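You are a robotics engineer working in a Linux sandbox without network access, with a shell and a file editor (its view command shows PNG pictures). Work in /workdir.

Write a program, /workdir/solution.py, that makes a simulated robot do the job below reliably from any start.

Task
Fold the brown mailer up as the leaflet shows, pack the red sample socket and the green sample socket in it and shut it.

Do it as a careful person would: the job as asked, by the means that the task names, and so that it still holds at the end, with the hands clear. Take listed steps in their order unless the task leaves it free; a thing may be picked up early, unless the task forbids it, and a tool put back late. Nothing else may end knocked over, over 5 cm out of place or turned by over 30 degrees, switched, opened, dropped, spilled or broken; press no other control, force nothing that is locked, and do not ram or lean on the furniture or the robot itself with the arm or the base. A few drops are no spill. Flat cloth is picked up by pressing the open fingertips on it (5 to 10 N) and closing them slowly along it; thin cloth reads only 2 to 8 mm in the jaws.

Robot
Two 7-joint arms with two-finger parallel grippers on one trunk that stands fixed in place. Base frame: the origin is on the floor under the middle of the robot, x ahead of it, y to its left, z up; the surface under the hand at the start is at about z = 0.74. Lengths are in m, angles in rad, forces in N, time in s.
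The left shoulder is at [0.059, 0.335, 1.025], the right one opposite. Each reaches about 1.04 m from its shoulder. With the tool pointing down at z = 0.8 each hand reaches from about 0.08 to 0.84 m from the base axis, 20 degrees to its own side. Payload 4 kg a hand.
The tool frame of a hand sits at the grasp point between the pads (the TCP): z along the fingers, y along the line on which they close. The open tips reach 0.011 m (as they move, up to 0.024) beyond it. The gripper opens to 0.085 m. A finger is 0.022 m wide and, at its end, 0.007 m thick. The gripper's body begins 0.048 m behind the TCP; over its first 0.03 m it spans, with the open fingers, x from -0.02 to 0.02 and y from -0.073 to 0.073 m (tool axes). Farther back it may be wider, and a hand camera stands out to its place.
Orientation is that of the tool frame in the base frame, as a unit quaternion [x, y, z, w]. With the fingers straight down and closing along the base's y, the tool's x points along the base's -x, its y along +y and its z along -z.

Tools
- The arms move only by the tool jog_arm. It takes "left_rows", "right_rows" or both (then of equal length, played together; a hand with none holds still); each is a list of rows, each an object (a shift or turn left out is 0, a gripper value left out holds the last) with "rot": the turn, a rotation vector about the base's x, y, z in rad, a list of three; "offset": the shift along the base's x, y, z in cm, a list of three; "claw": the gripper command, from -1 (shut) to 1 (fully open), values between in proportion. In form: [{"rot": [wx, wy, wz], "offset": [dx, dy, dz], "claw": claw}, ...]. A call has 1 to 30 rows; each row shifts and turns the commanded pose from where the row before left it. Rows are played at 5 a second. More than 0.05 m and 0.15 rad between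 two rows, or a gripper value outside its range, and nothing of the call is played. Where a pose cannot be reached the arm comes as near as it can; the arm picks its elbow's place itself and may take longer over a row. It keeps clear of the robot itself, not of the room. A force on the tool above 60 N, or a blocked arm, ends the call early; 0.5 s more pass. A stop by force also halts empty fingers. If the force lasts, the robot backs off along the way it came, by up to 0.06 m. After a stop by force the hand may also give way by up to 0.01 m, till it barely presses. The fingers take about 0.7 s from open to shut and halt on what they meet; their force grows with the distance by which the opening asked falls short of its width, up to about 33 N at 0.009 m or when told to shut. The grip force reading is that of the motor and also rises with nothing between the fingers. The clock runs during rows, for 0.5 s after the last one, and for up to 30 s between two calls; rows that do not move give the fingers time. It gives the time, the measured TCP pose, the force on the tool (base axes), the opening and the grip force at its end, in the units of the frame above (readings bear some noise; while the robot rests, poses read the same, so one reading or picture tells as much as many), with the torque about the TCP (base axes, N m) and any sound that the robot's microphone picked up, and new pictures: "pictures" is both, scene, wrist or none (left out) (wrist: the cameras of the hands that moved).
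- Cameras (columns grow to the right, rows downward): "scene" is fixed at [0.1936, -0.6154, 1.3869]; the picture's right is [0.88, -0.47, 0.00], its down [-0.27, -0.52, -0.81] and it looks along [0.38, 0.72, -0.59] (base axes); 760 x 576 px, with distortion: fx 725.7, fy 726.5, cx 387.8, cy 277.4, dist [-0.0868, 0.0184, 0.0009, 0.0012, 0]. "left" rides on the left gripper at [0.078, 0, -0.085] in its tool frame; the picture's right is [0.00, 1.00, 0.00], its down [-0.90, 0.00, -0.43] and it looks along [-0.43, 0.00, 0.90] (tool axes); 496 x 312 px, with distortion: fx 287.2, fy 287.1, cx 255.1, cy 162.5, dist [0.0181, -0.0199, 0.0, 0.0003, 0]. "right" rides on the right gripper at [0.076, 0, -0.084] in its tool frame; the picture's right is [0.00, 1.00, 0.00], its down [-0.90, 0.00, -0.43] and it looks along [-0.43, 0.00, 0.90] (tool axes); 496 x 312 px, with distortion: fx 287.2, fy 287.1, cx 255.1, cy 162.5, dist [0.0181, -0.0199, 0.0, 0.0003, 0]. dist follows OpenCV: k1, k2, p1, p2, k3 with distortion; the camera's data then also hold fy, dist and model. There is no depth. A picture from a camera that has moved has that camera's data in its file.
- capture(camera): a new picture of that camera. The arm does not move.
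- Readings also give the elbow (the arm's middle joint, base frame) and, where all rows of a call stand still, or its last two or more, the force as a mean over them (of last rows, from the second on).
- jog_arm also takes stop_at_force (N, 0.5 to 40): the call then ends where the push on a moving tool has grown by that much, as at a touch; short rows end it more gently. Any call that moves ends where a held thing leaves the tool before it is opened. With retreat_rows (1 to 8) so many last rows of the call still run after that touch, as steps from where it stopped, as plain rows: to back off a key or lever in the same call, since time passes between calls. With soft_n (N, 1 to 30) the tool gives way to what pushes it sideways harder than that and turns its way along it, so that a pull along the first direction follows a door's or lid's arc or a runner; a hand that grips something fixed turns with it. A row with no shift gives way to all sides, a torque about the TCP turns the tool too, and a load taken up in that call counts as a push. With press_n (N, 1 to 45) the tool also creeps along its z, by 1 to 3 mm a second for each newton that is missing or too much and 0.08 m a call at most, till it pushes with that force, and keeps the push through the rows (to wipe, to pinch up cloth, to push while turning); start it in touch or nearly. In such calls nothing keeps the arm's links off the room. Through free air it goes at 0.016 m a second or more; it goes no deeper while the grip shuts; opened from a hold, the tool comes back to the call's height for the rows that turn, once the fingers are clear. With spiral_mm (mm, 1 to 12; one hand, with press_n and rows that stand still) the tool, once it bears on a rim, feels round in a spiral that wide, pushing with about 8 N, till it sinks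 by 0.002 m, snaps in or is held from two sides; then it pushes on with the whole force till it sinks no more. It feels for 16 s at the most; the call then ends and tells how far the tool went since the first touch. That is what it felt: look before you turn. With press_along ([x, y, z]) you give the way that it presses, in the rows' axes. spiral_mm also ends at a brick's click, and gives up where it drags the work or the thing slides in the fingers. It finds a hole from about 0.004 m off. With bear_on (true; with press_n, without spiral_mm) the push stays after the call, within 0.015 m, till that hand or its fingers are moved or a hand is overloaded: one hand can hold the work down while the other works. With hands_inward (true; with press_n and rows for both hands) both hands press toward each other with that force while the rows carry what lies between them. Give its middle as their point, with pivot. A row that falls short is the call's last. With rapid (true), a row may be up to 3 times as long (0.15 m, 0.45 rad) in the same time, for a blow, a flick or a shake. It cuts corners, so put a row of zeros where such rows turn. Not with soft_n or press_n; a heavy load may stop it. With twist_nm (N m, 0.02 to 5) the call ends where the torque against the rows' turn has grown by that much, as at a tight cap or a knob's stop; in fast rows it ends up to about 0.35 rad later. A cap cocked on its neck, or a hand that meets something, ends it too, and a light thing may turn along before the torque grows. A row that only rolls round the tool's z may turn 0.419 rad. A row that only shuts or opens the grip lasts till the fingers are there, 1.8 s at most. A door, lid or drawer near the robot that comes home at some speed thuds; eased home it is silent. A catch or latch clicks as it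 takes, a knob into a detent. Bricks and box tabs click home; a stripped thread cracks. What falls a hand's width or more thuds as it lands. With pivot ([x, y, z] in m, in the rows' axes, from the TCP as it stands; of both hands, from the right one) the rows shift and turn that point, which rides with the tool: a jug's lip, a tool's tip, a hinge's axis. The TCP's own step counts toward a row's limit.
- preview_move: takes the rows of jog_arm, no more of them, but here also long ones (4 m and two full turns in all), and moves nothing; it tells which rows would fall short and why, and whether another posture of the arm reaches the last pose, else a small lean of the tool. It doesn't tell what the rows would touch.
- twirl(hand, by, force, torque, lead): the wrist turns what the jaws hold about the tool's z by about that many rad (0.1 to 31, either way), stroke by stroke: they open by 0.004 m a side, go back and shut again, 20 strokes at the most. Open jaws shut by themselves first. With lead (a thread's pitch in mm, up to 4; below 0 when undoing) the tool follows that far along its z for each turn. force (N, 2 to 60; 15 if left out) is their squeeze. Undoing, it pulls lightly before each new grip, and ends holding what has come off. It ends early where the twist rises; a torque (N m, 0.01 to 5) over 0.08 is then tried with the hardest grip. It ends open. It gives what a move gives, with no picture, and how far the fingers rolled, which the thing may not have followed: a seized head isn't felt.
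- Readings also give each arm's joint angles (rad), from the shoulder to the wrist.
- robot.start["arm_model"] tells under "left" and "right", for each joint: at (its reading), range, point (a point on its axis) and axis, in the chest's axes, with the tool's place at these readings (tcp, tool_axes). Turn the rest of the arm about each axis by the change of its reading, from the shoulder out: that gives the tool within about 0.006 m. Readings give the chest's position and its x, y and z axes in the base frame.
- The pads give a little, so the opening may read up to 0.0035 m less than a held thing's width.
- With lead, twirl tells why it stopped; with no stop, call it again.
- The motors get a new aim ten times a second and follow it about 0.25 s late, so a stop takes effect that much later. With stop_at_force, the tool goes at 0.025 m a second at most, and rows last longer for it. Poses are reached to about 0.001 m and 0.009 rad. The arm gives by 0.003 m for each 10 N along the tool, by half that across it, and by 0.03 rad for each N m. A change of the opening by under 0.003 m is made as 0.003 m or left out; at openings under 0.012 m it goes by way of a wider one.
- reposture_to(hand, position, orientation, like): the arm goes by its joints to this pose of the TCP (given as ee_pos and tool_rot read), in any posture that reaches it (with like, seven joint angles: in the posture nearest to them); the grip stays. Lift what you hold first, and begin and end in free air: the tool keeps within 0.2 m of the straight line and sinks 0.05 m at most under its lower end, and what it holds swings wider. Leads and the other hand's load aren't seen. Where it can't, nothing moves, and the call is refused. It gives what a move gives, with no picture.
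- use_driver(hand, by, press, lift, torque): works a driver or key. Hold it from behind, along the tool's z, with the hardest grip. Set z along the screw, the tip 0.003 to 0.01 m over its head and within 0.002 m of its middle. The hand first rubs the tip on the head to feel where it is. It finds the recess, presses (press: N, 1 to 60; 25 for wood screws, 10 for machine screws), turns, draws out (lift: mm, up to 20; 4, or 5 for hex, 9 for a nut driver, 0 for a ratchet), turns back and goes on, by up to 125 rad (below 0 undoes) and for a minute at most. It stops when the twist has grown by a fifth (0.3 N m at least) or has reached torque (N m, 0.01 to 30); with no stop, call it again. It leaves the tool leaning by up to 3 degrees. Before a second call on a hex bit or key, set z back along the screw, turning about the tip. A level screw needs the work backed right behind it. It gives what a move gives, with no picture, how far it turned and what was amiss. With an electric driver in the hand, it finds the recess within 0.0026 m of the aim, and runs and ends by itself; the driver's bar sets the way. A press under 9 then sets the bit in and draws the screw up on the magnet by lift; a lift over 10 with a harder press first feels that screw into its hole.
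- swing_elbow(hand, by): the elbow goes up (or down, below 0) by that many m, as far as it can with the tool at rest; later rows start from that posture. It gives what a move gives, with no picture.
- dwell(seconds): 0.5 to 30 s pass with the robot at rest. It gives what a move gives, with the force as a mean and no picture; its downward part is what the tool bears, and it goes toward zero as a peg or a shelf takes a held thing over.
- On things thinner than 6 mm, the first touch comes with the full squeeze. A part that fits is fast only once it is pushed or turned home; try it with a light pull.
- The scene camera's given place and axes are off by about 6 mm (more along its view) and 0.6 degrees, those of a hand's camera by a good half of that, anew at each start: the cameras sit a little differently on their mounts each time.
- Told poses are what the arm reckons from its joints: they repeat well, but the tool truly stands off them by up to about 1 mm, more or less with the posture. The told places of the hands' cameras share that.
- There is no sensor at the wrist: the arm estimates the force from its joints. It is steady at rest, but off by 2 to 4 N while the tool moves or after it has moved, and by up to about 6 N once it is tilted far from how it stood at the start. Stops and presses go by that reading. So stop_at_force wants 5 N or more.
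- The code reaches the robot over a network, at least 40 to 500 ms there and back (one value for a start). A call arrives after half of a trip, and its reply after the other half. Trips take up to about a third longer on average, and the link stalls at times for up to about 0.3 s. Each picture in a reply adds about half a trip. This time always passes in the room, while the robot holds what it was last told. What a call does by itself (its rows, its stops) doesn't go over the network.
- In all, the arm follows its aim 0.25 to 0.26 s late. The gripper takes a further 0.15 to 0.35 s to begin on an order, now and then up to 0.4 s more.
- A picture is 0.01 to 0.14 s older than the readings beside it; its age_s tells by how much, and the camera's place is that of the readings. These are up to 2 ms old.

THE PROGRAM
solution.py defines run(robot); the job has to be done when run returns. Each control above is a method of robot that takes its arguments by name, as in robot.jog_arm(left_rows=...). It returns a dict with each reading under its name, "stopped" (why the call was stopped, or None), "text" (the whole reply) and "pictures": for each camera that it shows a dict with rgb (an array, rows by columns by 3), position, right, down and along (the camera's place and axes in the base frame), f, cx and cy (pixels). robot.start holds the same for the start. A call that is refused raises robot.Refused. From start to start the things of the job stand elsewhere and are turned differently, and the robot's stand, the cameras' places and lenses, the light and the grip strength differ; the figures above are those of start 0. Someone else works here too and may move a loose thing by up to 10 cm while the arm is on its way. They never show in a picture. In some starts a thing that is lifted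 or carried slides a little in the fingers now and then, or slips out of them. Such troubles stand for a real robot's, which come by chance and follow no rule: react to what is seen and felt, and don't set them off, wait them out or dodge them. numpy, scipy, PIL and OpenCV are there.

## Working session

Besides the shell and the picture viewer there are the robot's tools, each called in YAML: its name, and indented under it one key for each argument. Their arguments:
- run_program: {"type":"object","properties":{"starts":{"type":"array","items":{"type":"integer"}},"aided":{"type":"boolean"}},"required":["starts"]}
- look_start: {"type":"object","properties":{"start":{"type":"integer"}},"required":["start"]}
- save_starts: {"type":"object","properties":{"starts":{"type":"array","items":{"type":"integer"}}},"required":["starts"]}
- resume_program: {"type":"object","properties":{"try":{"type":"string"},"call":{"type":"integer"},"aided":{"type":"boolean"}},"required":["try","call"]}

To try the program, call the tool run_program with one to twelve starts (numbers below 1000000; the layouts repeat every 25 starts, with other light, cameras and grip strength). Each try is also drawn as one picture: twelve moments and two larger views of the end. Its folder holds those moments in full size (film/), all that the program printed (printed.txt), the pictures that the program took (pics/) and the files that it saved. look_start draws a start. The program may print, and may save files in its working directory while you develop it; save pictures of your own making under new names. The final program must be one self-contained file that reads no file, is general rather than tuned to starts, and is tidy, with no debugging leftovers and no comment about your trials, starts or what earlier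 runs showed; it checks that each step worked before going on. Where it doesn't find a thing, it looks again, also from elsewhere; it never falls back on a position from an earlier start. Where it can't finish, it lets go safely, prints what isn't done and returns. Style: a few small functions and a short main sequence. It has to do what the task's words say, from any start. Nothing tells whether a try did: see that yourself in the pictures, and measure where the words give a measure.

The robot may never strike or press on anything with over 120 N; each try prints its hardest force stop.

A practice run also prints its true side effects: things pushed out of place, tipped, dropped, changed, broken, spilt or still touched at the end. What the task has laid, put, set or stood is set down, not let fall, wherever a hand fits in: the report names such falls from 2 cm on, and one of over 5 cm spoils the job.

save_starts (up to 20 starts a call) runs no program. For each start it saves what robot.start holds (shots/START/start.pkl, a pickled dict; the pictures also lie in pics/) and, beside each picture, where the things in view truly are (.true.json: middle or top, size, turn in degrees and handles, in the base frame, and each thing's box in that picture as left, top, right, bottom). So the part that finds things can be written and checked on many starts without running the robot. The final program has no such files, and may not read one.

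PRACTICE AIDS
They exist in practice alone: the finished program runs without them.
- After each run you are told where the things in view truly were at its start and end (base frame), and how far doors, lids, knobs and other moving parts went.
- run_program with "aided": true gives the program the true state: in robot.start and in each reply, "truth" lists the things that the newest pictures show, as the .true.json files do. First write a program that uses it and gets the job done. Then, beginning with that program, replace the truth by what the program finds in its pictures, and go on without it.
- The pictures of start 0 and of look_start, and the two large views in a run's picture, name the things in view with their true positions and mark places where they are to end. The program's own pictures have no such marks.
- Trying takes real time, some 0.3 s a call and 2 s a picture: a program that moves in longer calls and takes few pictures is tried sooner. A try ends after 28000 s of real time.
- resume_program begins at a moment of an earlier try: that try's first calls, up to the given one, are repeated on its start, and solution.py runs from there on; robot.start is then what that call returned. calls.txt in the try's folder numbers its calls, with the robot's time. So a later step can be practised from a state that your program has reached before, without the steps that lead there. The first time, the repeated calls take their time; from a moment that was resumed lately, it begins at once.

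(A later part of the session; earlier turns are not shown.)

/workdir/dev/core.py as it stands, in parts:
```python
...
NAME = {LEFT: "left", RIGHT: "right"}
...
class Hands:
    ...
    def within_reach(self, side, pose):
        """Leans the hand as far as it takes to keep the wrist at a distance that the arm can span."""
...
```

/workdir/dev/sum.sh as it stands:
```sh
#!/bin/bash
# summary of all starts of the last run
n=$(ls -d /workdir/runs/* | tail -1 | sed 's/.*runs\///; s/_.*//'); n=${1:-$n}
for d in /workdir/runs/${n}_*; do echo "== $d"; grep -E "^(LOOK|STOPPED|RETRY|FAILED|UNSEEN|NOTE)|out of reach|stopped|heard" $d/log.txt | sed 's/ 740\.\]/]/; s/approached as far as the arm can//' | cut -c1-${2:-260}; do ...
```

run_program:
  starts: [18,14,23,8]
  aided: true

```text
start 18: the program ran to its end; ended at 506 s after 192 calls; force stops 0; side effects: none; picture: runs/037_start18/film.png
truly, at the start (base frame, m): brown mailer middle [0.303, 0.088, 0.741], turned -101.0 degrees; red sample socket middle [0.468, 0.349, 0.768], turned 77.0 degrees; brown mailer inside top [0.307, 0.087, 0.743], turned -101.0 degrees; green sample socket middle [0.575, -0.112, 0.768], turned -12.0 degrees; socket lid middle [0.464, 0.35, 0.794], turned to -0.0 degrees (shut 0.0, open 115.0); caged glass middle [0.413, -0.245, 0.794], turned 0.0 degrees; lantern leaflet middle [0.677, -0.41, 0.873], turned -90.0 degrees; yellow plug middle [0.394, 0.492, 0.746], turned 90.0 degrees; socket lid middle [0.576, -0.108, 0.794], turned to -0.0 degrees (shut 0.0, open 115.0); brown mailer left inner wall middle [0.343, 0.287, 0.741], turned to 0.0 degrees (shut 90.0, open 0.0); new bulb middle [0.263, -0.385, 0.781], turned -90.0 degrees; green plug middle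 [0.342, 0.492, 0.746], turned 90.0 degrees; brown mailer left wall top middle [0.336, 0.251, 0.741], turned to 0.0 degrees (shut 90.0, open 0.0); brown mailer left back ear middle [0.411, 0.182, 0.741], turned to 0.0 degrees (shut 90.0, open 0.0); brown mailer left lid wing middle [0.496, 0.159, 0.741], turned to 0.0 degrees (shut 90.0, open 0.0); blackened bulb middle [0.263, -0.445, 0.781], turned -90.0 degrees
truly, at the end (base frame, m): brown mailer middle [0.337, 0.043, 0.741], turned -97.0 degrees; red sample socket middle [0.468, 0.349, 0.768], turned 77.0 degrees; brown mailer inside top [0.341, 0.042, 0.743], turned -97.0 degrees; green sample socket middle [0.575, -0.112, 0.768], turned -12.0 degrees; brown mailer left lid wing middle [0.409, 0.142, 0.863], turned to 1.1 degrees (shut 90.0, open 0.0); brown mailer right lid wing middle [0.382, -0.072, 0.862], turned to -1.3 degrees (shut 90.0, open 0.0); brown mailer right inner wall middle [0.322, -0.067, 0.816], turned to 74.0 degrees (shut 90.0, open 0.0); brown mailer tuck flap middle [0.399, 0.035, 0.946], turned to 1.0 degrees (shut 90.0, open 0.0); brown mailer left wall top middle [0.348, 0.132, 0.811], turned to 88.2 degrees (shut 90.0, open 0.0); brown mailer right wall top middle [0.319, -0.096, 0.796], turned to 28.4 degrees (shut 90.0, open 0.0); brown mailer lid middle [0.395, 0.035, 0.863], turned to -1.1 degrees (shut 90.0, open 0.0); brown mailer left outer wall middle [0.349, 0.136, 0.776], turned to 89.6 degrees (shut 90.0, open 0.0); brown mailer left inner wall middle [0.348, 0.128, 0.777], turned to 91.2 degrees (shut 90.0, open 0.0); brown mailer right outer wall middle [0.322, -0.073, 0.767], turned to 48.2 degrees (shut 90.0, open 0.0); brown mailer right front ear middle [0.295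, -0.044, 0.775], turned to 85.5 degrees (shut 90.0, open 0.0); brown mailer left front ear middle [0.318, 0.136, 0.775], turned to 89.5 degrees (shut 90.0, open 0.0)
truly, parts that move: socket lid turns from 0 (shut) to 115 (open) degrees: -0 at the start, -0 to -0 on the way, -0 at the end; socket lid turns from 0 (shut) to 115 (open) degrees: -0 at the start, -0 to -0 on the way, -0 at the end; brown mailer left inner wall turns from 90 (shut) to 0 (open) degrees: 0 at the start, -0.1 to 110.3 on the way, 91.2 at the end; brown mailer left wall top turns from 90 (shut) to 0 (open) degrees: 0 at the start, -0.1 to 95.7 on the way, 88.2 at the end; brown mailer left back ear turns from 90 (shut) to 0 (open) degrees: 0 at the start, -1.1 to 149.4 on the way, 89.5 at the end; brown mailer left lid wing turns from 90 (shut) to 0 (open) degrees: 0 at the start, 0 to 7.8 on the way, 1.1 at the end; brown mailer left outer wall turns from 90 (shut) to 0 (open) degrees: -0 at the start, -0 to 92.3 on the way, 89.6 at the end; brown mailer back wall turns from 90 (shut) to 0 (open) degrees: -0 at the start, -0 to 90.4 on the way, 88.1 at the end

start 14: the program ran to its end; ended at 428 s after 165 calls; force stops 1, the hardest at 68 N; side effects: none; picture: runs/037_start14/film.png
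truly, at the start (base frame, m): brown mailer middle [0.432, 0.062, 0.741], turned -118.0 degrees; red sample socket middle [0.755, 0.141, 0.768], turned 104.0 degrees; brown mailer inside top [0.435, 0.06, 0.743], turned -118.0 degrees; green sample socket middle [0.616, -0.241, 0.768], turned -99.0 degrees; socket lid middle [0.62, -0.241, 0.794], turned to -0.0 degrees (shut 0.0, open 115.0); brown mailer left inner wall middle [0.528, 0.241, 0.741], turned to 0.0 degrees (shut 90.0, open 0.0); brown mailer left wall top middle [0.511, 0.208, 0.741], turned to 0.0 degrees (shut 90.0, open 0.0); brown mailer left outer wall middle [0.493, 0.175, 0.741], turned to -0.0 degrees (shut 90.0, open 0.0); yellow plug middle [0.494, 0.342, 0.746], turned 90.0 degrees; brown mailer left front ear middle [0.409, 0.204, 0.741], turned to -0.0 degrees (shut 90.0, open 0.0); green plug middle [0.442, 0.342, 0.746], turned 90.0 degrees; brown mailer right lid wing middle [0.534, -0.116, 0.741], turned to 0.0 degrees (shut 90.0, open 0.0); caged glass middle [0.513, -0.395, 0.794], turned 0.0 degrees; red plug middle [0.39, 0.342, 0.746], turned 90.0 degrees; brown mailer right back ear middle [0.454, -0.079, 0.741], turned to 0.0 degrees (shut 90.0, open 0.0); brown mailer left back ear middle [0.562, 0.121, 0.741], turned to 0.0 degrees (shut 90.0, open 0.0)
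truly, at the end (base frame, m): brown mailer middle [0.479, 0.132, 0.741], turned -118.0 degrees; red sample socket middle [0.755, 0.141, 0.768], turned 104.0 degrees; brown mailer inside top [0.483, 0.13, 0.743], turned -118.0 degrees; green sample socket middle [0.616, -0.241, 0.768], turned -99.0 degrees; brown mailer right lid wing middle [0.488, 0.011, 0.863], turned to 33.3 degrees (shut 90.0, open 0.0); brown mailer left lid wing middle [0.598, 0.191, 0.86], turned to -0.0 degrees (shut 90.0, open 0.0); brown mailer tuck flap middle [0.561, 0.09, 0.943], turned to 1.1 degrees (shut 90.0, open 0.0); brown mailer right inner wall middle [0.395, -0.028, 0.807], turned to 8.6 degrees (shut 90.0, open 0.0); brown mailer left inner wall middle [0.528, 0.226, 0.815], turned to 77.6 degrees (shut 90.0, open 0.0); brown mailer left wall top middle [0.543, 0.253, 0.799], turned to 28.9 degrees (shut 90.0, open 0.0); brown mailer right wall top middle [0.408, -0.004, 0.782], turned to 0.7 degrees (shut 90.0, open 0.0); brown mailer lid middle [0.549, 0.096, 0.861], turned to 2.8 degrees (shut 90.0, open 0.0); brown mailer right front ear middle [0.402, 0.066, 0.779], turned to 79.6 degrees (shut 90.0, open 0.0); brown mailer right back ear middle [0.469, 0.029, 0.779], turned to 75.7 degrees (shut 90.0, open 0.0); brown mailer right outer wall middle [0.423, 0.024, 0.761], turned to 34.0 degrees (shut 90.0, open 0.0); brown mailer left outer wall middle [0.533, 0.234, 0.769], turned to 51.5 degrees (shut 90.0, open 0.0)
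truly, parts that move: socket lid turns from 0 (shut) to 115 (open) degrees: -0 at the start, -0 to -0 on the way, -0 at the end; brown mailer left inner wall turns from 90 (shut) to 0 (open) degrees: 0 at the start, 0 to 132.9 on the way, 77.6 at the end; brown mailer left wall top turns from 90 (shut) to 0 (open) degrees: 0 at the start, -0.9 to 74.1 on the way, 28.9 at the end; brown mailer left outer wall turns from 90 (shut) to 0 (open) degrees: -0 at the start, -0 to 93.4 on the way, 51.5 at the end; brown mailer left front ear turns from 90 (shut) to 0 (open) degrees: -0 at the start, -1 to 146.5 on the way, 85.3 at the end; brown mailer right lid wing turns from 90 (shut) to 0 (open) degrees: 0 at the start, 0 to 74 on the way, 33.3 at the end; brown mailer right back ear turns from 90 (shut) to 0 (open) degrees: 0 at the start, -1.2 to 143 on the way, 75.7 at the end; brown mailer left back ear turns from 90 (shut) to 0 (open) degrees: 0 at the start, -3 to 145.2 on the way, 84.5 at the end

start 23: the program ran to its end; ended at 253 s after 91 calls; force stops 0; side effects: none; picture: runs/037_start23/film.png
truly, at the start (base frame, m): brown mailer middle [0.493, -0.079, 0.741], turned -75.0 degrees; red sample socket middle [0.642, 0.229, 0.768], turned 16.0 degrees; brown mailer inside top [0.497, -0.078, 0.743], turned -75.0 degrees; green sample socket middle [0.714, -0.227, 0.768], turned -117.0 degrees; blackened bulb middle [0.413, -0.595, 0.781], turned -90.0 degrees; socket lid middle [0.641, 0.233, 0.794], turned to -0.0 degrees (shut 0.0, open 115.0); new bulb middle [0.413, -0.535, 0.781], turned -90.0 degrees; bulb holder middle [0.413, -0.565, 0.75], turned -90.0 degrees; brown mailer left inner wall middle [0.439, 0.117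, 0.741], turned to 0.0 degrees (shut 90.0, open 0.0); brown mailer left wall top middle [0.449, 0.081, 0.741], turned to 0.0 degrees (shut 90.0, open 0.0); scrap tray middle [0.528, -0.73, 0.757], turned -90.0 degrees; green plug middle [0.492, 0.342, 0.746], turned 90.0 degrees; yellow plug middle [0.544, 0.342, 0.746], turned 90.0 degrees; brown mailer left back ear middle [0.547, 0.054, 0.741], turned to 0.0 degrees (shut 90.0, open 0.0); red plug middle [0.44, 0.342, 0.746], turned 90.0 degrees; brown mailer left outer wall middle [0.459, 0.044, 0.741], turned to -0.0 degrees (shut 90.0, open 0.0)
truly, at the end (base frame, m): brown mailer middle [0.498, -0.076, 0.742], turned -76.0 degrees; brown mailer inside top [0.502, -0.075, 0.743], turned -76.0 degrees; green sample socket middle [0.714, -0.227, 0.768], turned -117.0 degrees; brown mailer left front ear middle [0.435, 0.003, 0.78], turned to 84.6 degrees (shut 90.0, open 0.0); brown mailer right front ear middle [0.465, -0.203, 0.773], turned to -0.2 degrees (shut 90.0, open 0.0); brown mailer right wall top middle [0.539, -0.237, 0.742], turned to -0.5 degrees (shut 90.0, open 0.0); brown mailer right outer wall middle [0.53, -0.2, 0.742], turned to 0.1 degrees (shut 90.0, open 0.0); brown mailer left wall top middle [0.456, 0.084, 0.742], turned to -0.1 degrees (shut 90.0, open 0.0); brown mailer right inner wall middle [0.549, -0.273, 0.742], turned to 0.5 degrees (shut 90.0, open 0.0); brown mailer left outer wall middle [0.466, 0.048, 0.742], turned to 0.1 degrees (shut 90.0, open 0.0); brown mailer left inner wall middle [0.447, 0.12, 0.742], turned to -0.0 degrees (shut 90.0, open 0.0); caged glass middle [0.563, -0.395, 0.794], turned 0.0 degrees; brown mailer right back ear middle [0.611, -0.165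, 0.742], turned to 0.0 degrees (shut 90.0, open 0.0); brown mailer left back ear middle [0.554, 0.056, 0.742], turned to 0.1 degrees (shut 90.0, open 0.0); brown mailer front wall middle [0.436, -0.092, 0.774], turned to 72.8 degrees (shut 90.0, open 0.0); socket lid middle [0.717, -0.229, 0.794], turned to -0.0 degrees (shut 0.0, open 115.0)
truly, parts that move: socket lid turns from 0 (shut) to 115 (open) degrees: -0 at the start, -0 to -0 on the way, -0 at the end; brown mailer left inner wall turns from 90 (shut) to 0 (open) degrees: 0 at the start, 0 to 0 on the way, -0 at the end; brown mailer left wall top turns from 90 (shut) to 0 (open) degrees: 0 at the start, -0.1 to 0 on the way, -0.1 at the end; brown mailer left back ear turns from 90 (shut) to 0 (open) degrees: 0 at the start, 0 to 0.1 on the way, 0.1 at the end; brown mailer left outer wall turns from 90 (shut) to 0 (open) degrees: -0 at the start, -0 to 0.2 on the way, 0.1 at the end; brown mailer right front ear turns from 90 (shut) to 0 (open) degrees: -0 at the start, -0.2 to -0 on the way, -0.2 at the end; brown mailer right outer wall turns from 90 (shut) to 0 (open) degrees: -0 at the start, -0 to 0.7 on the way, 0.1 at the end; brown mailer right wall top turns from 90 (shut) to 0 (open) degrees: 0 at the start, -0.6 to 0 on the way, -0.5 at the end

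start 8: the program ran to its end; ended at 751 s after 287 calls; force stops 0; side effects: none; picture: runs/037_start8/film.png
truly, at the start (base frame, m): brown mailer middle [0.507, 0.011, 0.741], turned -90.0 degrees; red sample socket middle [0.67, 0.226, 0.768], turned 45.0 degrees; brown mailer inside top [0.511, 0.011, 0.743], turned -90.0 degrees; green sample socket middle [0.629, -0.244, 0.768], turned 173.0 degrees; blackened bulb middle [0.413, -0.595, 0.781], turned -90.0 degrees; new bulb middle [0.413, -0.535, 0.781], turned -90.0 degrees; bulb holder middle [0.413, -0.565, 0.75], turned -90.0 degrees; brown mailer left wall top middle [0.507, 0.177, 0.741], turned to 0.0 degrees (shut 90.0, open 0.0); brown mailer left inner wall middle [0.507, 0.214, 0.741], turned to 0.0 degrees (shut 90.0, open 0.0); socket lid middle [0.667, 0.229, 0.794], turned to -0.0 degrees (shut 0.0, open 115.0); brown mailer left outer wall middle [0.507, 0.139, 0.741], turned to -0.0 degrees (shut 90.0, open 0.0); scrap tray middle [0.528, -0.73, 0.757], turned -90.0 degrees; brown mailer left back ear middle [0.594, 0.125, 0.741], turned to 0.0 degrees (shut 90.0, open 0.0); brown mailer left front ear middle [0.42, 0.125, 0.741], turned to -0.0 degrees (shut 90.0, open 0.0); green plug middle [0.492, 0.342, 0.746], turned 90.0 degrees; yellow plug middle [0.544, 0.342, 0.746], turned 90.0 degrees
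truly, at the end (base frame, m): brown mailer middle [0.513, 0.006, 0.741], turned -90.0 degrees; brown mailer left wall top middle [0.512, 0.096, 0.811], turned to 86.6 degrees (shut 90.0, open 0.0); brown mailer right wall top middle [0.513, -0.084, 0.81], turned to 90.7 degrees (shut 90.0, open 0.0); brown mailer left lid wing middle [0.514, 0.086, 0.783], turned to 94.7 degrees (shut 90.0, open 0.0); brown mailer right lid wing middle [0.515, -0.074, 0.783], turned to 94.0 degrees (shut 90.0, open 0.0); brown mailer left outer wall middle [0.512, 0.1, 0.776], turned to 89.6 degrees (shut 90.0, open 0.0); brown mailer right outer wall middle [0.513, -0.087, 0.776], turned to 89.6 degrees (shut 90.0, open 0.0); brown mailer left inner wall middle [0.512, 0.093, 0.777], turned to 92.8 degrees (shut 90.0, open 0.0); brown mailer right inner wall middle [0.513, -0.08, 0.776], turned to 88.7 degrees (shut 90.0, open 0.0); brown mailer left front ear middle [0.482, 0.096, 0.775], turned to 89.5 degrees (shut 90.0, open 0.0); brown mailer lid middle [0.513, 0.006, 0.808], turned to 91.4 degrees (shut 90.0, open 0.0); brown mailer front wall middle [0.458, 0.006, 0.776], turned to 89.3 degrees (shut 90.0, open 0.0); brown mailer tuck flap middle [0.461, 0.006, 0.775], turned to 88.2 degrees (shut 90.0, open 0.0); brown mailer back wall middle [0.566, 0.006, 0.776], turned to 91.1 degrees (shut 90.0, open 0.0); green plug middle [0.492, 0.342, 0.746], turned 90.0 degrees; yellow plug middle [0.544, 0.342, 0.746], turned 90.0 degrees
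truly, parts that move: brown mailer left wall top turns from 90 (shut) to 0 (open) degrees: 0 at the start, -0.1 to 96.3 on the way, 86.6 at the end; brown mailer left inner wall turns from 90 (shut) to 0 (open) degrees: 0 at the start, 0 to 109.9 on the way, 92.8 at the end; socket lid turns from 0 (shut) to 115 (open) degrees: -0 at the start, -0 to -0 on the way, -0 at the end; brown mailer left outer wall turns from 90 (shut) to 0 (open) degrees: -0 at the start, -0 to 92.4 on the way, 89.6 at the end; brown mailer left back ear turns from 90 (shut) to 0 (open) degrees: 0 at the start, -1.2 to 148.1 on the way, 89.5 at the end; brown mailer left front ear turns from 90 (shut) to 0 (open) degrees: -0 at the start, -0.2 to 141.1 on the way, 89.5 at the end; socket lid turns from 0 (shut) to 115 (open) degrees: -0 at the start, -0 to -0 on the way, -0 at the end; brown mailer right inner wall turns from 90 (shut) to 0 (open) degrees: 0 at the start, 0 to 108.1 on the way, 88.7 at the end
```

```bash
cd /workdir; dev/sum.sh
```

```text
== /workdir/runs/037_start14
LOOK flat [432.  62.] -28.0 
LOOK front [434.  60.] -27.0 front=78
LOOK back1 [434.  60.] -27.0 
UNSEEN back wall
LOOK back2 [434.  60.] -27.0 lid=5
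UNSEEN back wall
LOOK earsleft [434.  61.] -27.0 Lbe=84 Lfe=85 lid=4
LOOK earsright [435.  61.] -27.0 Lbe=84 Lfe=85 lid=5 Rbe=83 Rfe=84 Rwing=44
LOOK raiseright [436.  61.] -27.0 Lbe=84 Lfe=85 lid=4 Rbe=83 Rfe=84 Rinner=9 Rwing=44 Router=40
LOOK raiseleft [436.  61.] -27.0 Lbe=84 Lfe=85 Linner=10 Louter=39 Rbe=83 Rfe=84 Rinner=9 Rwing=44 Router=40
LOOK lockL [490. 154.] -28.0 back=77 front=78 Lbe=84 Lfe=85 Linner=78 Louter=51 Lwalltop=31 Rinner=9 Rwing=33
RETRY lockL
#156 _side_wa t=413 l(-8,69,66) F(-3,-2,3) j100,144 o41.4 M(0,-21,2|-1,0) back=80 Lbe=120 Linner=91 Louter=74 Lwalltop=21 stopped in row 9 (left hand): the force on the tool passed its limit at 68 N (the readings are from after the stop); the commanded pose is
STOPPED lockL stopped in row 9 (left hand): the force on the tool passed its limit at 68 N (the readings are from after the stop); the commanded pose is now the measured one , -2.796] | right_elbow: [0.2651, -0.1041, 1.3148] | left joints allow a turn about th
LOOK lockL [479. 132.] -28.0 Linner=78 Louter=52 Lwalltop=29 Rbe=76 Rfe=80 Rinner=9 Rwing=33 Router=34
RETRY lockL
FAILED lockL
== /workdir/runs/037_start18
LOOK flat [303.  88.] -11.0 
LOOK nudged [325.  86.] -11.0 
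LOOK front [328.  85.] -10.0 front=78
LOOK back1 [327.  85.] -10.0 
UNSEEN back wall
LOOK back2 [327.  85.] -10.0 lid=4
UNSEEN back wall
LOOK earsleft [328.  85.] -10.0 Lbe=87 Lfe=83 lid=4
LOOK earsright [328.  86.] -10.0 Lbe=87 Lfe=83 Rbe=84 Rfe=83
LOOK raiseright [328.  86.] -10.0 Lbe=87 Lfe=83 Rbe=84 Rfe=83 Rinner=8 Router=39
LOOK raiseleft [329.  86.] -10.0 Lbe=87 Lfe=83 Linner=10 Rbe=84 Rfe=83 Rinner=8 Router=39
UNSEEN left outer wall
#146 _side_wa t=399 l(-2,89,71) F(-6,3,23) j86,84 M(0,3,1|0,0) Linner=88 Lwalltop=92 heard: click, click
LOOK lockL [333.  80.] -5.0 Lbe=90 Lfe=90 Linner=88 Louter=90 Lwalltop=91 Rfe=83 Rinner=8
LOOK lockR [337.  42.] -7.0 Lfe=90 Louter=90 Lwalltop=90 Rbe=84 Rfe=85 Rinner=30 Router=47
RETRY lockR
LOOK lockR [337.  43.] -7.0 Lfe=90 Linner=91 Louter=90 Lwalltop=88 Rfe=86 Rinner=74 Router=48 Rwalltop=28
RETRY lockR
FAILED lockR
== /workdir/runs/037_start23
LOOK flat [493. -79.] 15.0 
LOOK front [496. -77.] 14.0 front=78
LOOK back1 [497. -77.] 14.0 front=77
UNSEEN back wall
LOOK back2 [497. -77.] 14.0 front=77
UNSEEN back wall
LOOK earsleft [497. -77.] 14.0 front=76 Lfe=83
RETRY earsleft
LOOK earsleft [498. -76.] 14.0 front=73 Lfe=85
RETRY earsleft
FAILED earsleft
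== /workdir/runs/037_start8
LOOK flat [507.  11.] 0.0 
LOOK front [511.  10.] 1.0 front=78
LOOK back1 [511.  11.] 1.0 
UNSEEN back wall
LOOK back2 [511.  11.] 1.0 lid=5
UNSEEN back wall
LOOK earsleft [512.  11.] 1.0 Lbe=87 Lfe=82 lid=4
LOOK earsright [512.  11.] 1.0 Lbe=87 Lfe=82 lid=4 Rbe=84 Rfe=85
LOOK raiseright [513.  11.] 1.0 Lbe=87 Lfe=82 lid=4 Rbe=84 Rfe=85 Rinner=10 Router=38
LOOK raiseleft [513.  11.] 1.0 Lbe=87 Lfe=82 Linner=9 lid=4 Rbe=84 Rfe=84 Rinner=10
UNSEEN left outer wall
#141 _side_wa t=410 l(-2,88,71) F(-4,2,19) j60,118 M(1,1,1|0,0) Linner=92 Lwalltop=88 heard: click, click
LOOK lockL [511.   6.] 2.0 Lfe=90 Linner=91 Louter=90 Lwalltop=88 Rbe=84 Rfe=84 Rinner=10
#159 _side_wa t=454 r(-4,86,71) F(-6,0,18) j59,121 M(-1,0,2|0,0) Rinner=89 Rwalltop=92 heard: click, click
LOOK lockR [510.   6.] 2.0 Lfe=90 Linner=92 Louter=90 Lwalltop=87 Rfe=90 Rinner=88 Router=90 Rwalltop=91
#177  t=488 l(2,36,34) F(-1,1,2) j51,102 o49.9 M(0,0,1|0,0) stopped in row 4 (left hand): the force on the tool changed by as much as was asked; the commanded pose now lies on the row's line, as far along as the tool got
LOOK red [510.   6.] 2.0 Lfe=90 Linner=92 Louter=90 Lwalltop=87 Rfe=90 Rinner=88 Router=90 Rwalltop=91
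LOOK green [510.   6.] 2.0 Lfe=90 Linner=92 Louter=90 Lwalltop=87 Rfe=90 Rinner=88 Router=90 Rwalltop=91
RETRY green
LOOK green [510.   6.] 2.0 Lfe=90 Linner=92 Louter=90 Lwalltop=87 Rfe=90 Rinner=88 Router=90 Rwalltop=91
LOOK slide [512.   6.] 0.0 Lfe=90 Linner=92 Louter=90 Lwalltop=87 Rfe=90 Rinner=88 Router=90 Rwalltop=91
LOOK flap [511.   6.] 0.0 Lfe=90 Linner=92 Louter=90 Lwalltop=87 Rfe=90 Rinner=88 Router=90 Rwalltop=91 flap=48
LOOK wingleft [514.   6.] 0.0 Lfe=90 Linner=93 Lwing=95 Louter=90 Lwalltop=87 Rfe=90 Rinner=88 Router=90 Rwalltop=91 flap=47
LOOK wingright [513.   6.] 0.0 Lfe=90 Linner=93 Lwing=95 Louter=90 Lwalltop=87 Rfe=90 Rinner=89 Rwing=94 Router=90 Rwalltop=91 flap=46
LOOK lid [513.   6.] 0.0 Lbe=90 Lfe=90 Linner=93 Lwing=95 Louter=90 Lwalltop=87 Rfe=90 Rinner=89 Rwing=94 Router=90 Rwalltop=91
UNSEEN lid
```

```bash
cd /workdir; f(){ sed -n "/$2/,/$3/p" runs/037_start$1/log.txt | grep -v "^#[0-9]*  t=" | cut -c1-210; }; echo 23; f 23 "LOOK front" "LOOK back1"; echo 14; f 14 "LOOK earsleft" "LOOK earsright";  f 14 "LOOK raiseleft" "RETRY"; echo 18; f 18 "LOOK raiseleft" "RETRY"
```

```text
23
LOOK front [496. -77. 740.] 14.0 front=78
#27 _back_wa t=73 l(236,103,10) F(1,2,3) j72,113 M(0,0,2|0,0) 
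#29 p t=78 l(225,103,-0) F(8,-1,6) j67,111 M(0,0,1|0,0) 
#30 p t=83 l(198,103,78) F(2,1,-0) j75,110 M(0,0,1|0,0) 
#31 p t=86 l(237,103,2) F(-0,2,3) j73,114 M(0,0,1|0,0) 
#32 _back_wa t=91 l(54,104,142) F(0,1,3) j31,111 M(0,0,1|0,0) 
#33 wait t=93 M(0,0,1|0,0) 
#34 _back_wa t=97 l(196,180,231) F(-1,-0,0) j65,123 M(1,-0,1|0,0) 
#35 _back_wa t=99 r(-5,-10,120) F(1,-1,-1) j46,129 M(1,-0,2|0,0) 
LOOK back1 [497. -77. 740.] 14.0 front=77
14
LOOK earsleft [434.  61. 740.] -27.0 Lbe=84 Lfe=85 lid=4
#72 ears t=188 r(84,185,151) F(-2,-0,-1) j9,140 M(0,0,1|0,0) 
#74 ears t=195 r(50,137,47) F(2,7,-1) j-27,142 M(0,0,1|0,0) back=86 Rbe=26 Rwing=13 
#75 ears t=197 r(24,62,8) F(-3,0,-2) j-47,144 M(1,0,1|0,0) back=80 Rbe=143 Rwing=56 
#76 wait t=203 M(1,0,1|0,0) 
#77 ears t=206 r(32,165,41) F(-0,-0,-2) j-16,142 M(1,0,1|0,0) back=75 Rbe=83 Rwing=44 
#78 ears t=208 r(-84,125,39) F(-1,-1,-2) j19,123 M(1,0,1|0,0) 
#79 ears t=212 r(-19,62,6) F(0,2,0) j-20,142 M(2,1,1|0,0) front=83 Rfe=145 
#80 wait t=217 M(2,1,1|0,0) 
#81 ears t=221 r(-4,210,151) F(-0,-1,-2) j18,145 M(2,1,1|0,0) front=77 Rfe=84 
#82 ears t=223 l(-4,38,121) F(-3,-1,0) j51,-94 M(1,0,1|0,0) 
LOOK earsright [435.  61. 740.] -27.0 Lbe=84 Lfe=85 lid=5 Rbe=83 Rfe=84 Rwing=44
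LOOK raiseleft [436.  61. 740.] -27.0 Lbe=84 Lfe=85 Linner=10 Louter=39 Rbe=83 Rfe=84 Rinner=9 Rwing=44 Router=40
#125 down t=332 r(-3,38,5) F(-3,10,31) j21,-155 M(1,0,1|0,0) 
#127 side_wal t=340 l(-11,119,92) F(0,0,-0) j80,157 M(0,1,1|0,0) Lbe=88 Lfe=88 Linner=13 Louter=86 Lwalltop=5 
#128 side_wal t=344 l(-11,71,60) F(1,0,1) j72,145 M(0,1,1|0,0) Lbe=103 Lfe=104 Linner=26 Louter=93 Lwalltop=60 
#129 wait t=346 M(0,1,1|0,0) 
#130 first_si t=348 l(-11,75,69) F(-3,-0,-0) j74,153 M(0,1,1|0,0) Lbe=94 Lfe=95 Linner=18 Louter=91 Lwalltop=51 
#131 e_walls t=352 r(1,89,70) F(0,1,9) j41,-159 M(1,0,1|0,0) front=80 Lfe=91 Rfe=87 Rwing=39 
#132 e_walls t=353 r(1,90,66) F(-1,2,8) j42,-159 o62.2 M(1,0,1|0,0) Lbe=90 Rwing=20 
#133 _side_wa t=356 l(-11,80,17) F(-2,-1,2) j74,122 M(1,0,1|0,0) front=91 Linner=84 Lwalltop=74 
#134 _side_wa t=358 l(-11,90,20) F(-1,-2,0) j75,123 o9.2 M(1,0,3|0,1) Linner=111 Lwalltop=69 Rbe=86 
#135 _side_wa t=361 l(-5,89,90) F(-4,1,0) j81,128 o9.2 M(4,9,13|-1,7) Linner=127 Lwalltop=39 Rwing=28 
#136 _side_wa t=362 l(-4,91,67) F(-8,3,14) j79,127 o9.2 M(5,1,1|-1,0) Linner=124 Lwalltop=49 Rwing=23 
#137 wait t=364 M(5,1,1|-1,0) 
#138 _side_wa t=366 l(-4,87,120) F(-2,-4,-3) j83,129 o8.9 M(6,22,29|0,18) Linner=131 Lwalltop=26 Rbe=76 Rfe=84 Rwing=33 Router=35 
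#139 first_si t=368 r(1,91,121) F(-0,1,-1) j50,-159 M(6,22,29|0,17) Lwalltop=22 lid=2 Rfe=80 
LOOK lockL [490. 154. 740.] -28.0 back=77 front=78 Lbe=84 Lfe=85 Linner=78 Louter=51 Lwalltop=31 Rinner=9 Rwing=33
RETRY lockL
18
LOOK raiseleft [329.  86. 740.] -10.0 Lbe=87 Lfe=83 Linner=10 Rbe=84 Rfe=83 Rinner=8 Router=39
UNSEEN left outer wall
#137 side_wal t=378 l(-9,120,93) F(-0,6,1) j78,118 M(0,0,1|0,0) Lfe=87 Linner=19 Louter=83 Lwalltop=6 
#138 side_wal t=380 l(-9,72,60) F(0,4,4) j74,101 M(0,0,1|0,0) Lbe=100 Lfe=99 Linner=34 Louter=92 Lwalltop=53 
#139 wait t=383 M(0,0,1|0,0) 
#140 first_si t=384 l(-9,76,71) F(-2,4,0) j72,111 M(0,0,1|0,0) Lbe=91 Lfe=91 Linner=25 Louter=90 Lwalltop=43 
#141 e_walls t=388 r(0,92,69) F(1,-0,10) j36,-157 M(0,0,1|0,0) Rfe=85 
#142 e_walls t=389 r(-0,92,65) F(-2,0,10) j37,-157 o62.4 M(0,0,1|0,0) Router=34 
#143 _side_wa t=392 l(-9,81,18) F(0,1,2) j83,79 M(0,0,1|0,0) front=91 Linner=62 Lwalltop=96 
#144 _side_wa t=394 l(-9,93,23) F(-1,-1,6) j84,80 o9.6 M(0,3,1|0,0) Linner=110 Lwalltop=70 Rbe=82 
#145 _side_wa t=397 l(-1,90,91) F(-2,2,2) j87,85 M(0,3,2|0,0) Linner=104 Lwalltop=75 
#146 _side_wa t=399 l(-2,89,71) F(-6,3,23) j86,84 M(0,3,1|0,0) Linner=88 Lwalltop=92 heard: click, click
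#147 wait t=401 M(0,3,1|0,0) 
#148 _side_wa t=402 l(-2,89,121) F(-1,1,1) j89,87 M(0,3,2|0,0) 
#149 first_si t=404 r(-0,93,122) F(0,-0,-0) j45,-156 M(5,-5,1|5,0) Rfe=83 
LOOK lockL [333.  80. 740.] -5.0 Lbe=90 Lfe=90 Linner=88 Louter=90 Lwalltop=91 Rfe=83 Rinner=8
#157 second_s t=421 l(-3,91,23) F(-1,1,1) j77,77 o9.6 M(-0,1,1|0,0) back=88 front=89 
#158 side_wal t=425 r(-10,120,92) F(1,1,2) j-5,144 M(-0,1,2|0,0) Rbe=84 Rfe=86 Rinner=19 Router=49 Rwalltop=6 
#159 side_wal t=427 r(-10,76,74) F(-2,11,34) j0,142 o67.5 M(-0,2,2|0,0) Rbe=89 Rfe=89 Rinner=34 Router=84 Rwalltop=-11 
#160 wait t=430 M(-0,2,2|0,0) 
#161 _side_wa t=432 r(-10,83,35) F(0,7,13) j33,124 o82.9 M(-0,4,2|0,0) Rinner=96 Router=68 Rwalltop=-2 
#162 _side_wa t=434 r(-10,94,35) F(2,4,10) j32,125 o77.1 M(-0,3,2|0,0) Rbe=86 Rfe=87 Rinner=88 Router=61 Rwalltop=7 
#163 _side_wa t=442 r(-5,94,97) F(-4,7,14) j46,124 o18.2 M(-0,3,2|0,0) Rinner=65 Rwalltop=5 
#164 _side_wa t=444 r(-4,102,67) F(-0,17,16) j42,124 o23.0 M(1,7,2|0,0) Rbe=84 Rfe=83 Rinner=99 Router=35 Rwalltop=14 
#165 wait t=446 M(1,7,2|0,0) 
#166 _side_wa t=447 r(-4,91,127) F(-2,3,16) j50,124 o4.5 M(2,5,2|1,0) Rinner=20 Router=82 Rwalltop=-4 
#167 second_s t=450 l(-4,91,122) F(-1,1,0) j83,84 M(2,4,1|1,0) Lwalltop=90 Rfe=90 Rinner=7 Router=90 Rwalltop=-6 
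LOOK lockR [337.  42. 740.] -7.0 Lfe=90 Louter=90 Lwalltop=90 Rbe=84 Rfe=85 Rinner=30 Router=47
RETRY lockR
```

```bash
cd /workdir
cat > dev/lay.py <<'E'
import json,glob,numpy as np
def layout(s):
    T={}
    for f in glob.glob(f'/workdir/shots/{s}/pics/*.true.json'):
        d=json.load(open(f)); d=d['things'] if isinstance(d,dict) else d
        for t in d: T[t['name']]=t
    return T
E
python3 - <<'E'
import sys; sys.path.insert(0,'/workdir/dev')
from lay import *
T=layout(18); print({k:(v.get('centre'),v.get('size')) for k,v in T.items() if 'mailer' not in k})
exec(open('/workdir/dev/core.py').read())
class H(Hands):
    def __init__(s,o,y): s.origin=np.array([o[0],o[1],740.]); s.yaw=y
keys={'ear0':(84,134,46,-180,3,42,0),'ear1':(48,134,45,-180,-8,42,0),'ear2':(24,62,8,-180,-16,35,0),'ear3':(-85,124,38,-180,5,10,0),'ear4':(-19,62,6,-180,10,38,0),'raise':(-3,90,145,-180,0,40,85),'raise0':(-3,175,90,-180,0,35,85),'roll0':(-10,215,85,-180,0,30,10),'roll1':(-10,119,92,-180,0,40,64)}
def cost(o,y):
    h=H(o,y); out={}
    for sd in NAME:
        for k,p in keys.items():
            p=np.array(p,float); q=h.within_reach(sd,p); out[NAME[sd][0]+k]=np.linalg.norm(q[4:6]-p[4:6])
    return out
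for s in range(25):
    T=layout(s); m=T['brown mailer']; o=np.array(m['centre'][:2])*1000; y=(m['yaw']+180)%180-90
    c=cost(o,y); S=[(np.array(T[k+' sample socket']['centre'][:2])*1000).round() if k+' sample socket' in T else None for k in('red','green')]
    print(s,o,y,'lean',{k:int(v) for k,v in c.items() if v>4},'| rot0',int(max(cost(o,np.degrees(np.arctan2(o[1],o[0]))*.5).values())),'|',*S, T.get('caged glass',{}).get('centre'),T.get('yellow plug',{}).get('centre'))
for x in(360,380,400,420,440): print(x,[int(max(cost((x,0),y).values())) for y in(0,5,10,15,20,25,30)],[int(max(cost((x,100),y).values())) for y in(-30,-20,-10,0,10,20,30)])
E
```

```text
{'red sample socket': ([0.468, 0.349, 0.768], [0.05, 0.064, 0.056]), 'green sample socket': ([0.575, -0.112, 0.768], [0.05, 0.064, 0.056]), 'socket lid': ([0.576, -0.108, 0.794], None), 'caged glass': ([0.413, -0.245, 0.794], [0.144, 0.078, 0.108]), 'lantern leaflet': ([0.677, -0.41, 0.873], [0.42, 0.193, 0.265]), 'yellow plug': ([0.394, 0.492, 0.746], [0.013, 0.013, 0.05]), 'new bulb': ([0.263, -0.385, 0.781], [0.045, 0.045, 0.074]), 'green plug': ([0.342, 0.492, 0.746], [0.013, 0.013, 0.05]), 'blackened bulb': ([0.263, -0.445, 0.781], [0.045, 0.045, 0.074])}
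0 [390.  28.] 1.0 lean {} | rot0 0 | [523. 255.] [ 615. -220.] None [0.444, 0.392, 0.746]
1 [349.  32.] -7.0 lean {'rear2': 6} | rot0 8 | [615. 235.] [ 591. -215.] [0.463, -0.345, 0.794] None
2 [396.  13.] -11.0 lean {} | rot0 0 | [650. 268.] [ 564. -221.] [0.513, -0.345, 0.794] None
3 [367. 206.] 22.0 lean {'lear2': 16, 'lear3': 11} | rot0 10 | [581. 404.] [469. -99.] None [0.394, 0.492, 0.746]
4 [327.  96.] -4.0 lean {'lear2': 7} | rot0 17 | [451. 312.] [ 465. -138.] None [0.394, 0.442, 0.746]
5 [395.  37.] 4.0 lean {} | rot0 0 | [522. 271.] [ 526. -193.] [0.463, -0.345, 0.794] None
6 [465.  51.] 4.0 lean {} | rot0 0 | [671. 252.] [ 711. -238.] [0.563, -0.345, 0.794] None
7 [419. -62.] -12.0 lean {} | rot0 0 | [588. 143.] [ 649. -280.] [0.463, -0.445, 0.794] [0.444, 0.292, 0.746]
8 [507.  11.] 0.0 lean {} | rot0 0 | [670. 226.] [ 629. -244.] None [0.544, 0.342, 0.746]
9 [451. 112.] -15.0 lean {} | rot0 0 | [618. 325.] [ 636. -136.] None [0.494, 0.442, 0.746]
10 [467. -87.] 2.0 lean {} | rot0 0 | [593. 155.] [ 740. -304.] None [0.494, 0.292, 0.746]
11 [325.  25.] 11.0 lean {'lear1': 10, 'lear2': 17, 'lear3': 4, 'lraise': 6, 'lraise0': 11, 'lroll0': 10, 'lroll1': 12} | rot0 11 | [602. 233.] [ 528. -239.] [0.413, -0.395, 0.794] None
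12 [447.  80.] -8.0 lean {} | rot0 0 | [568. 309.] [ 655. -176.] None [0.544, 0.392, 0.746]
13 [484. -17.] -30.0 lean {'rroll0': 4} | rot0 0 | [670. 194.] [ 592. -279.] None [0.494, 0.342, 0.746]
14 [432.  62.] -28.0 lean {'rear1': 8, 'rraise0': 6, 'rroll0': 8} | rot0 0 | [755. 141.] [ 616. -241.] [0.513, -0.395, 0.794] [0.494, 0.342, 0.746]
15 [436.  19.] -15.0 lean {} | rot0 0 | [616. 261.] [ 563. -257.] [0.513, -0.395, 0.794] [0.494, 0.342, 0.746]
16 [449. -38.] -4.0 lean {} | rot0 0 | [595. 258.] [ 601. -260.] None [0.544, 0.342, 0.746]
17 [404. -44.] -10.0 lean {} | rot0 0 | [587. 258.] [ 660. -262.] [0.513, -0.395, 0.794] None
18 [303.  88.] -11.0 lean {'lear2': 6, 'rear1': 13, 'rear2': 6, 'rraise0': 12, 'rroll0': 13, 'rroll1': 10} | rot0 21 | [468. 349.] [ 575. -112.] [0.413, -0.245, 0.794] [0.394, 0.492, 0.746]
19 [415.  22.] 4.0 lean {} | rot0 0 | [652. 168.] [ 539. -296.] [0.513, -0.395, 0.794] None
20 [399.  31.] 0.0 lean {} | rot0 0 | [625. 313.] [ 564. -223.] [0.513, -0.345, 0.794] [0.494, 0.392, 0.746]
21 [488. -19.] 14.0 lean {} | rot0 0 | [749. 281.] [ 670. -219.] [0.563, -0.345, 0.794] None
22 [336.  31.] -16.0 lean {'rear1': 14, 'rear2': 12, 'rraise': 5, 'rraise0': 14, 'rroll0': 15, 'rroll1': 13} | rot0 10 | [576. 287.] [ 570. -228.] [0.413, -0.345, 0.794] [0.394, 0.392, 0.746]
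23 [493. -79.] 15.0 lean {} | rot0 0 | [642. 229.] [ 714. -227.] None [0.544, 0.342, 0.746]
24 [410.  29.] 24.0 lean {'lear1': 10, 'lear2': 9, 'lraise0': 9, 'lroll0': 10, 'lroll1': 9} | rot0 0 | [681. 275.] [ 634. -188.] [0.513, -0.295, 0.794] None
360 [2, 5, 9, 11, 15, 21, 25] [16, 11, 2, 4, 12, 20, 24]
380 [0, 2, 5, 8, 11, 17, 22] [14, 8, 0, 1, 9, 16, 21]
400 [0, 0, 1, 4, 8, 13, 18] [11, 5, 0, 0, 5, 12, 18]
420 [0, 0, 0, 1, 4, 10, 14] [8, 2, 0, 0, 1, 9, 15]
440 [0, 0, 0, 0, 1, 6, 11] [6, 0, 0, 0, 0, 5, 11]
```

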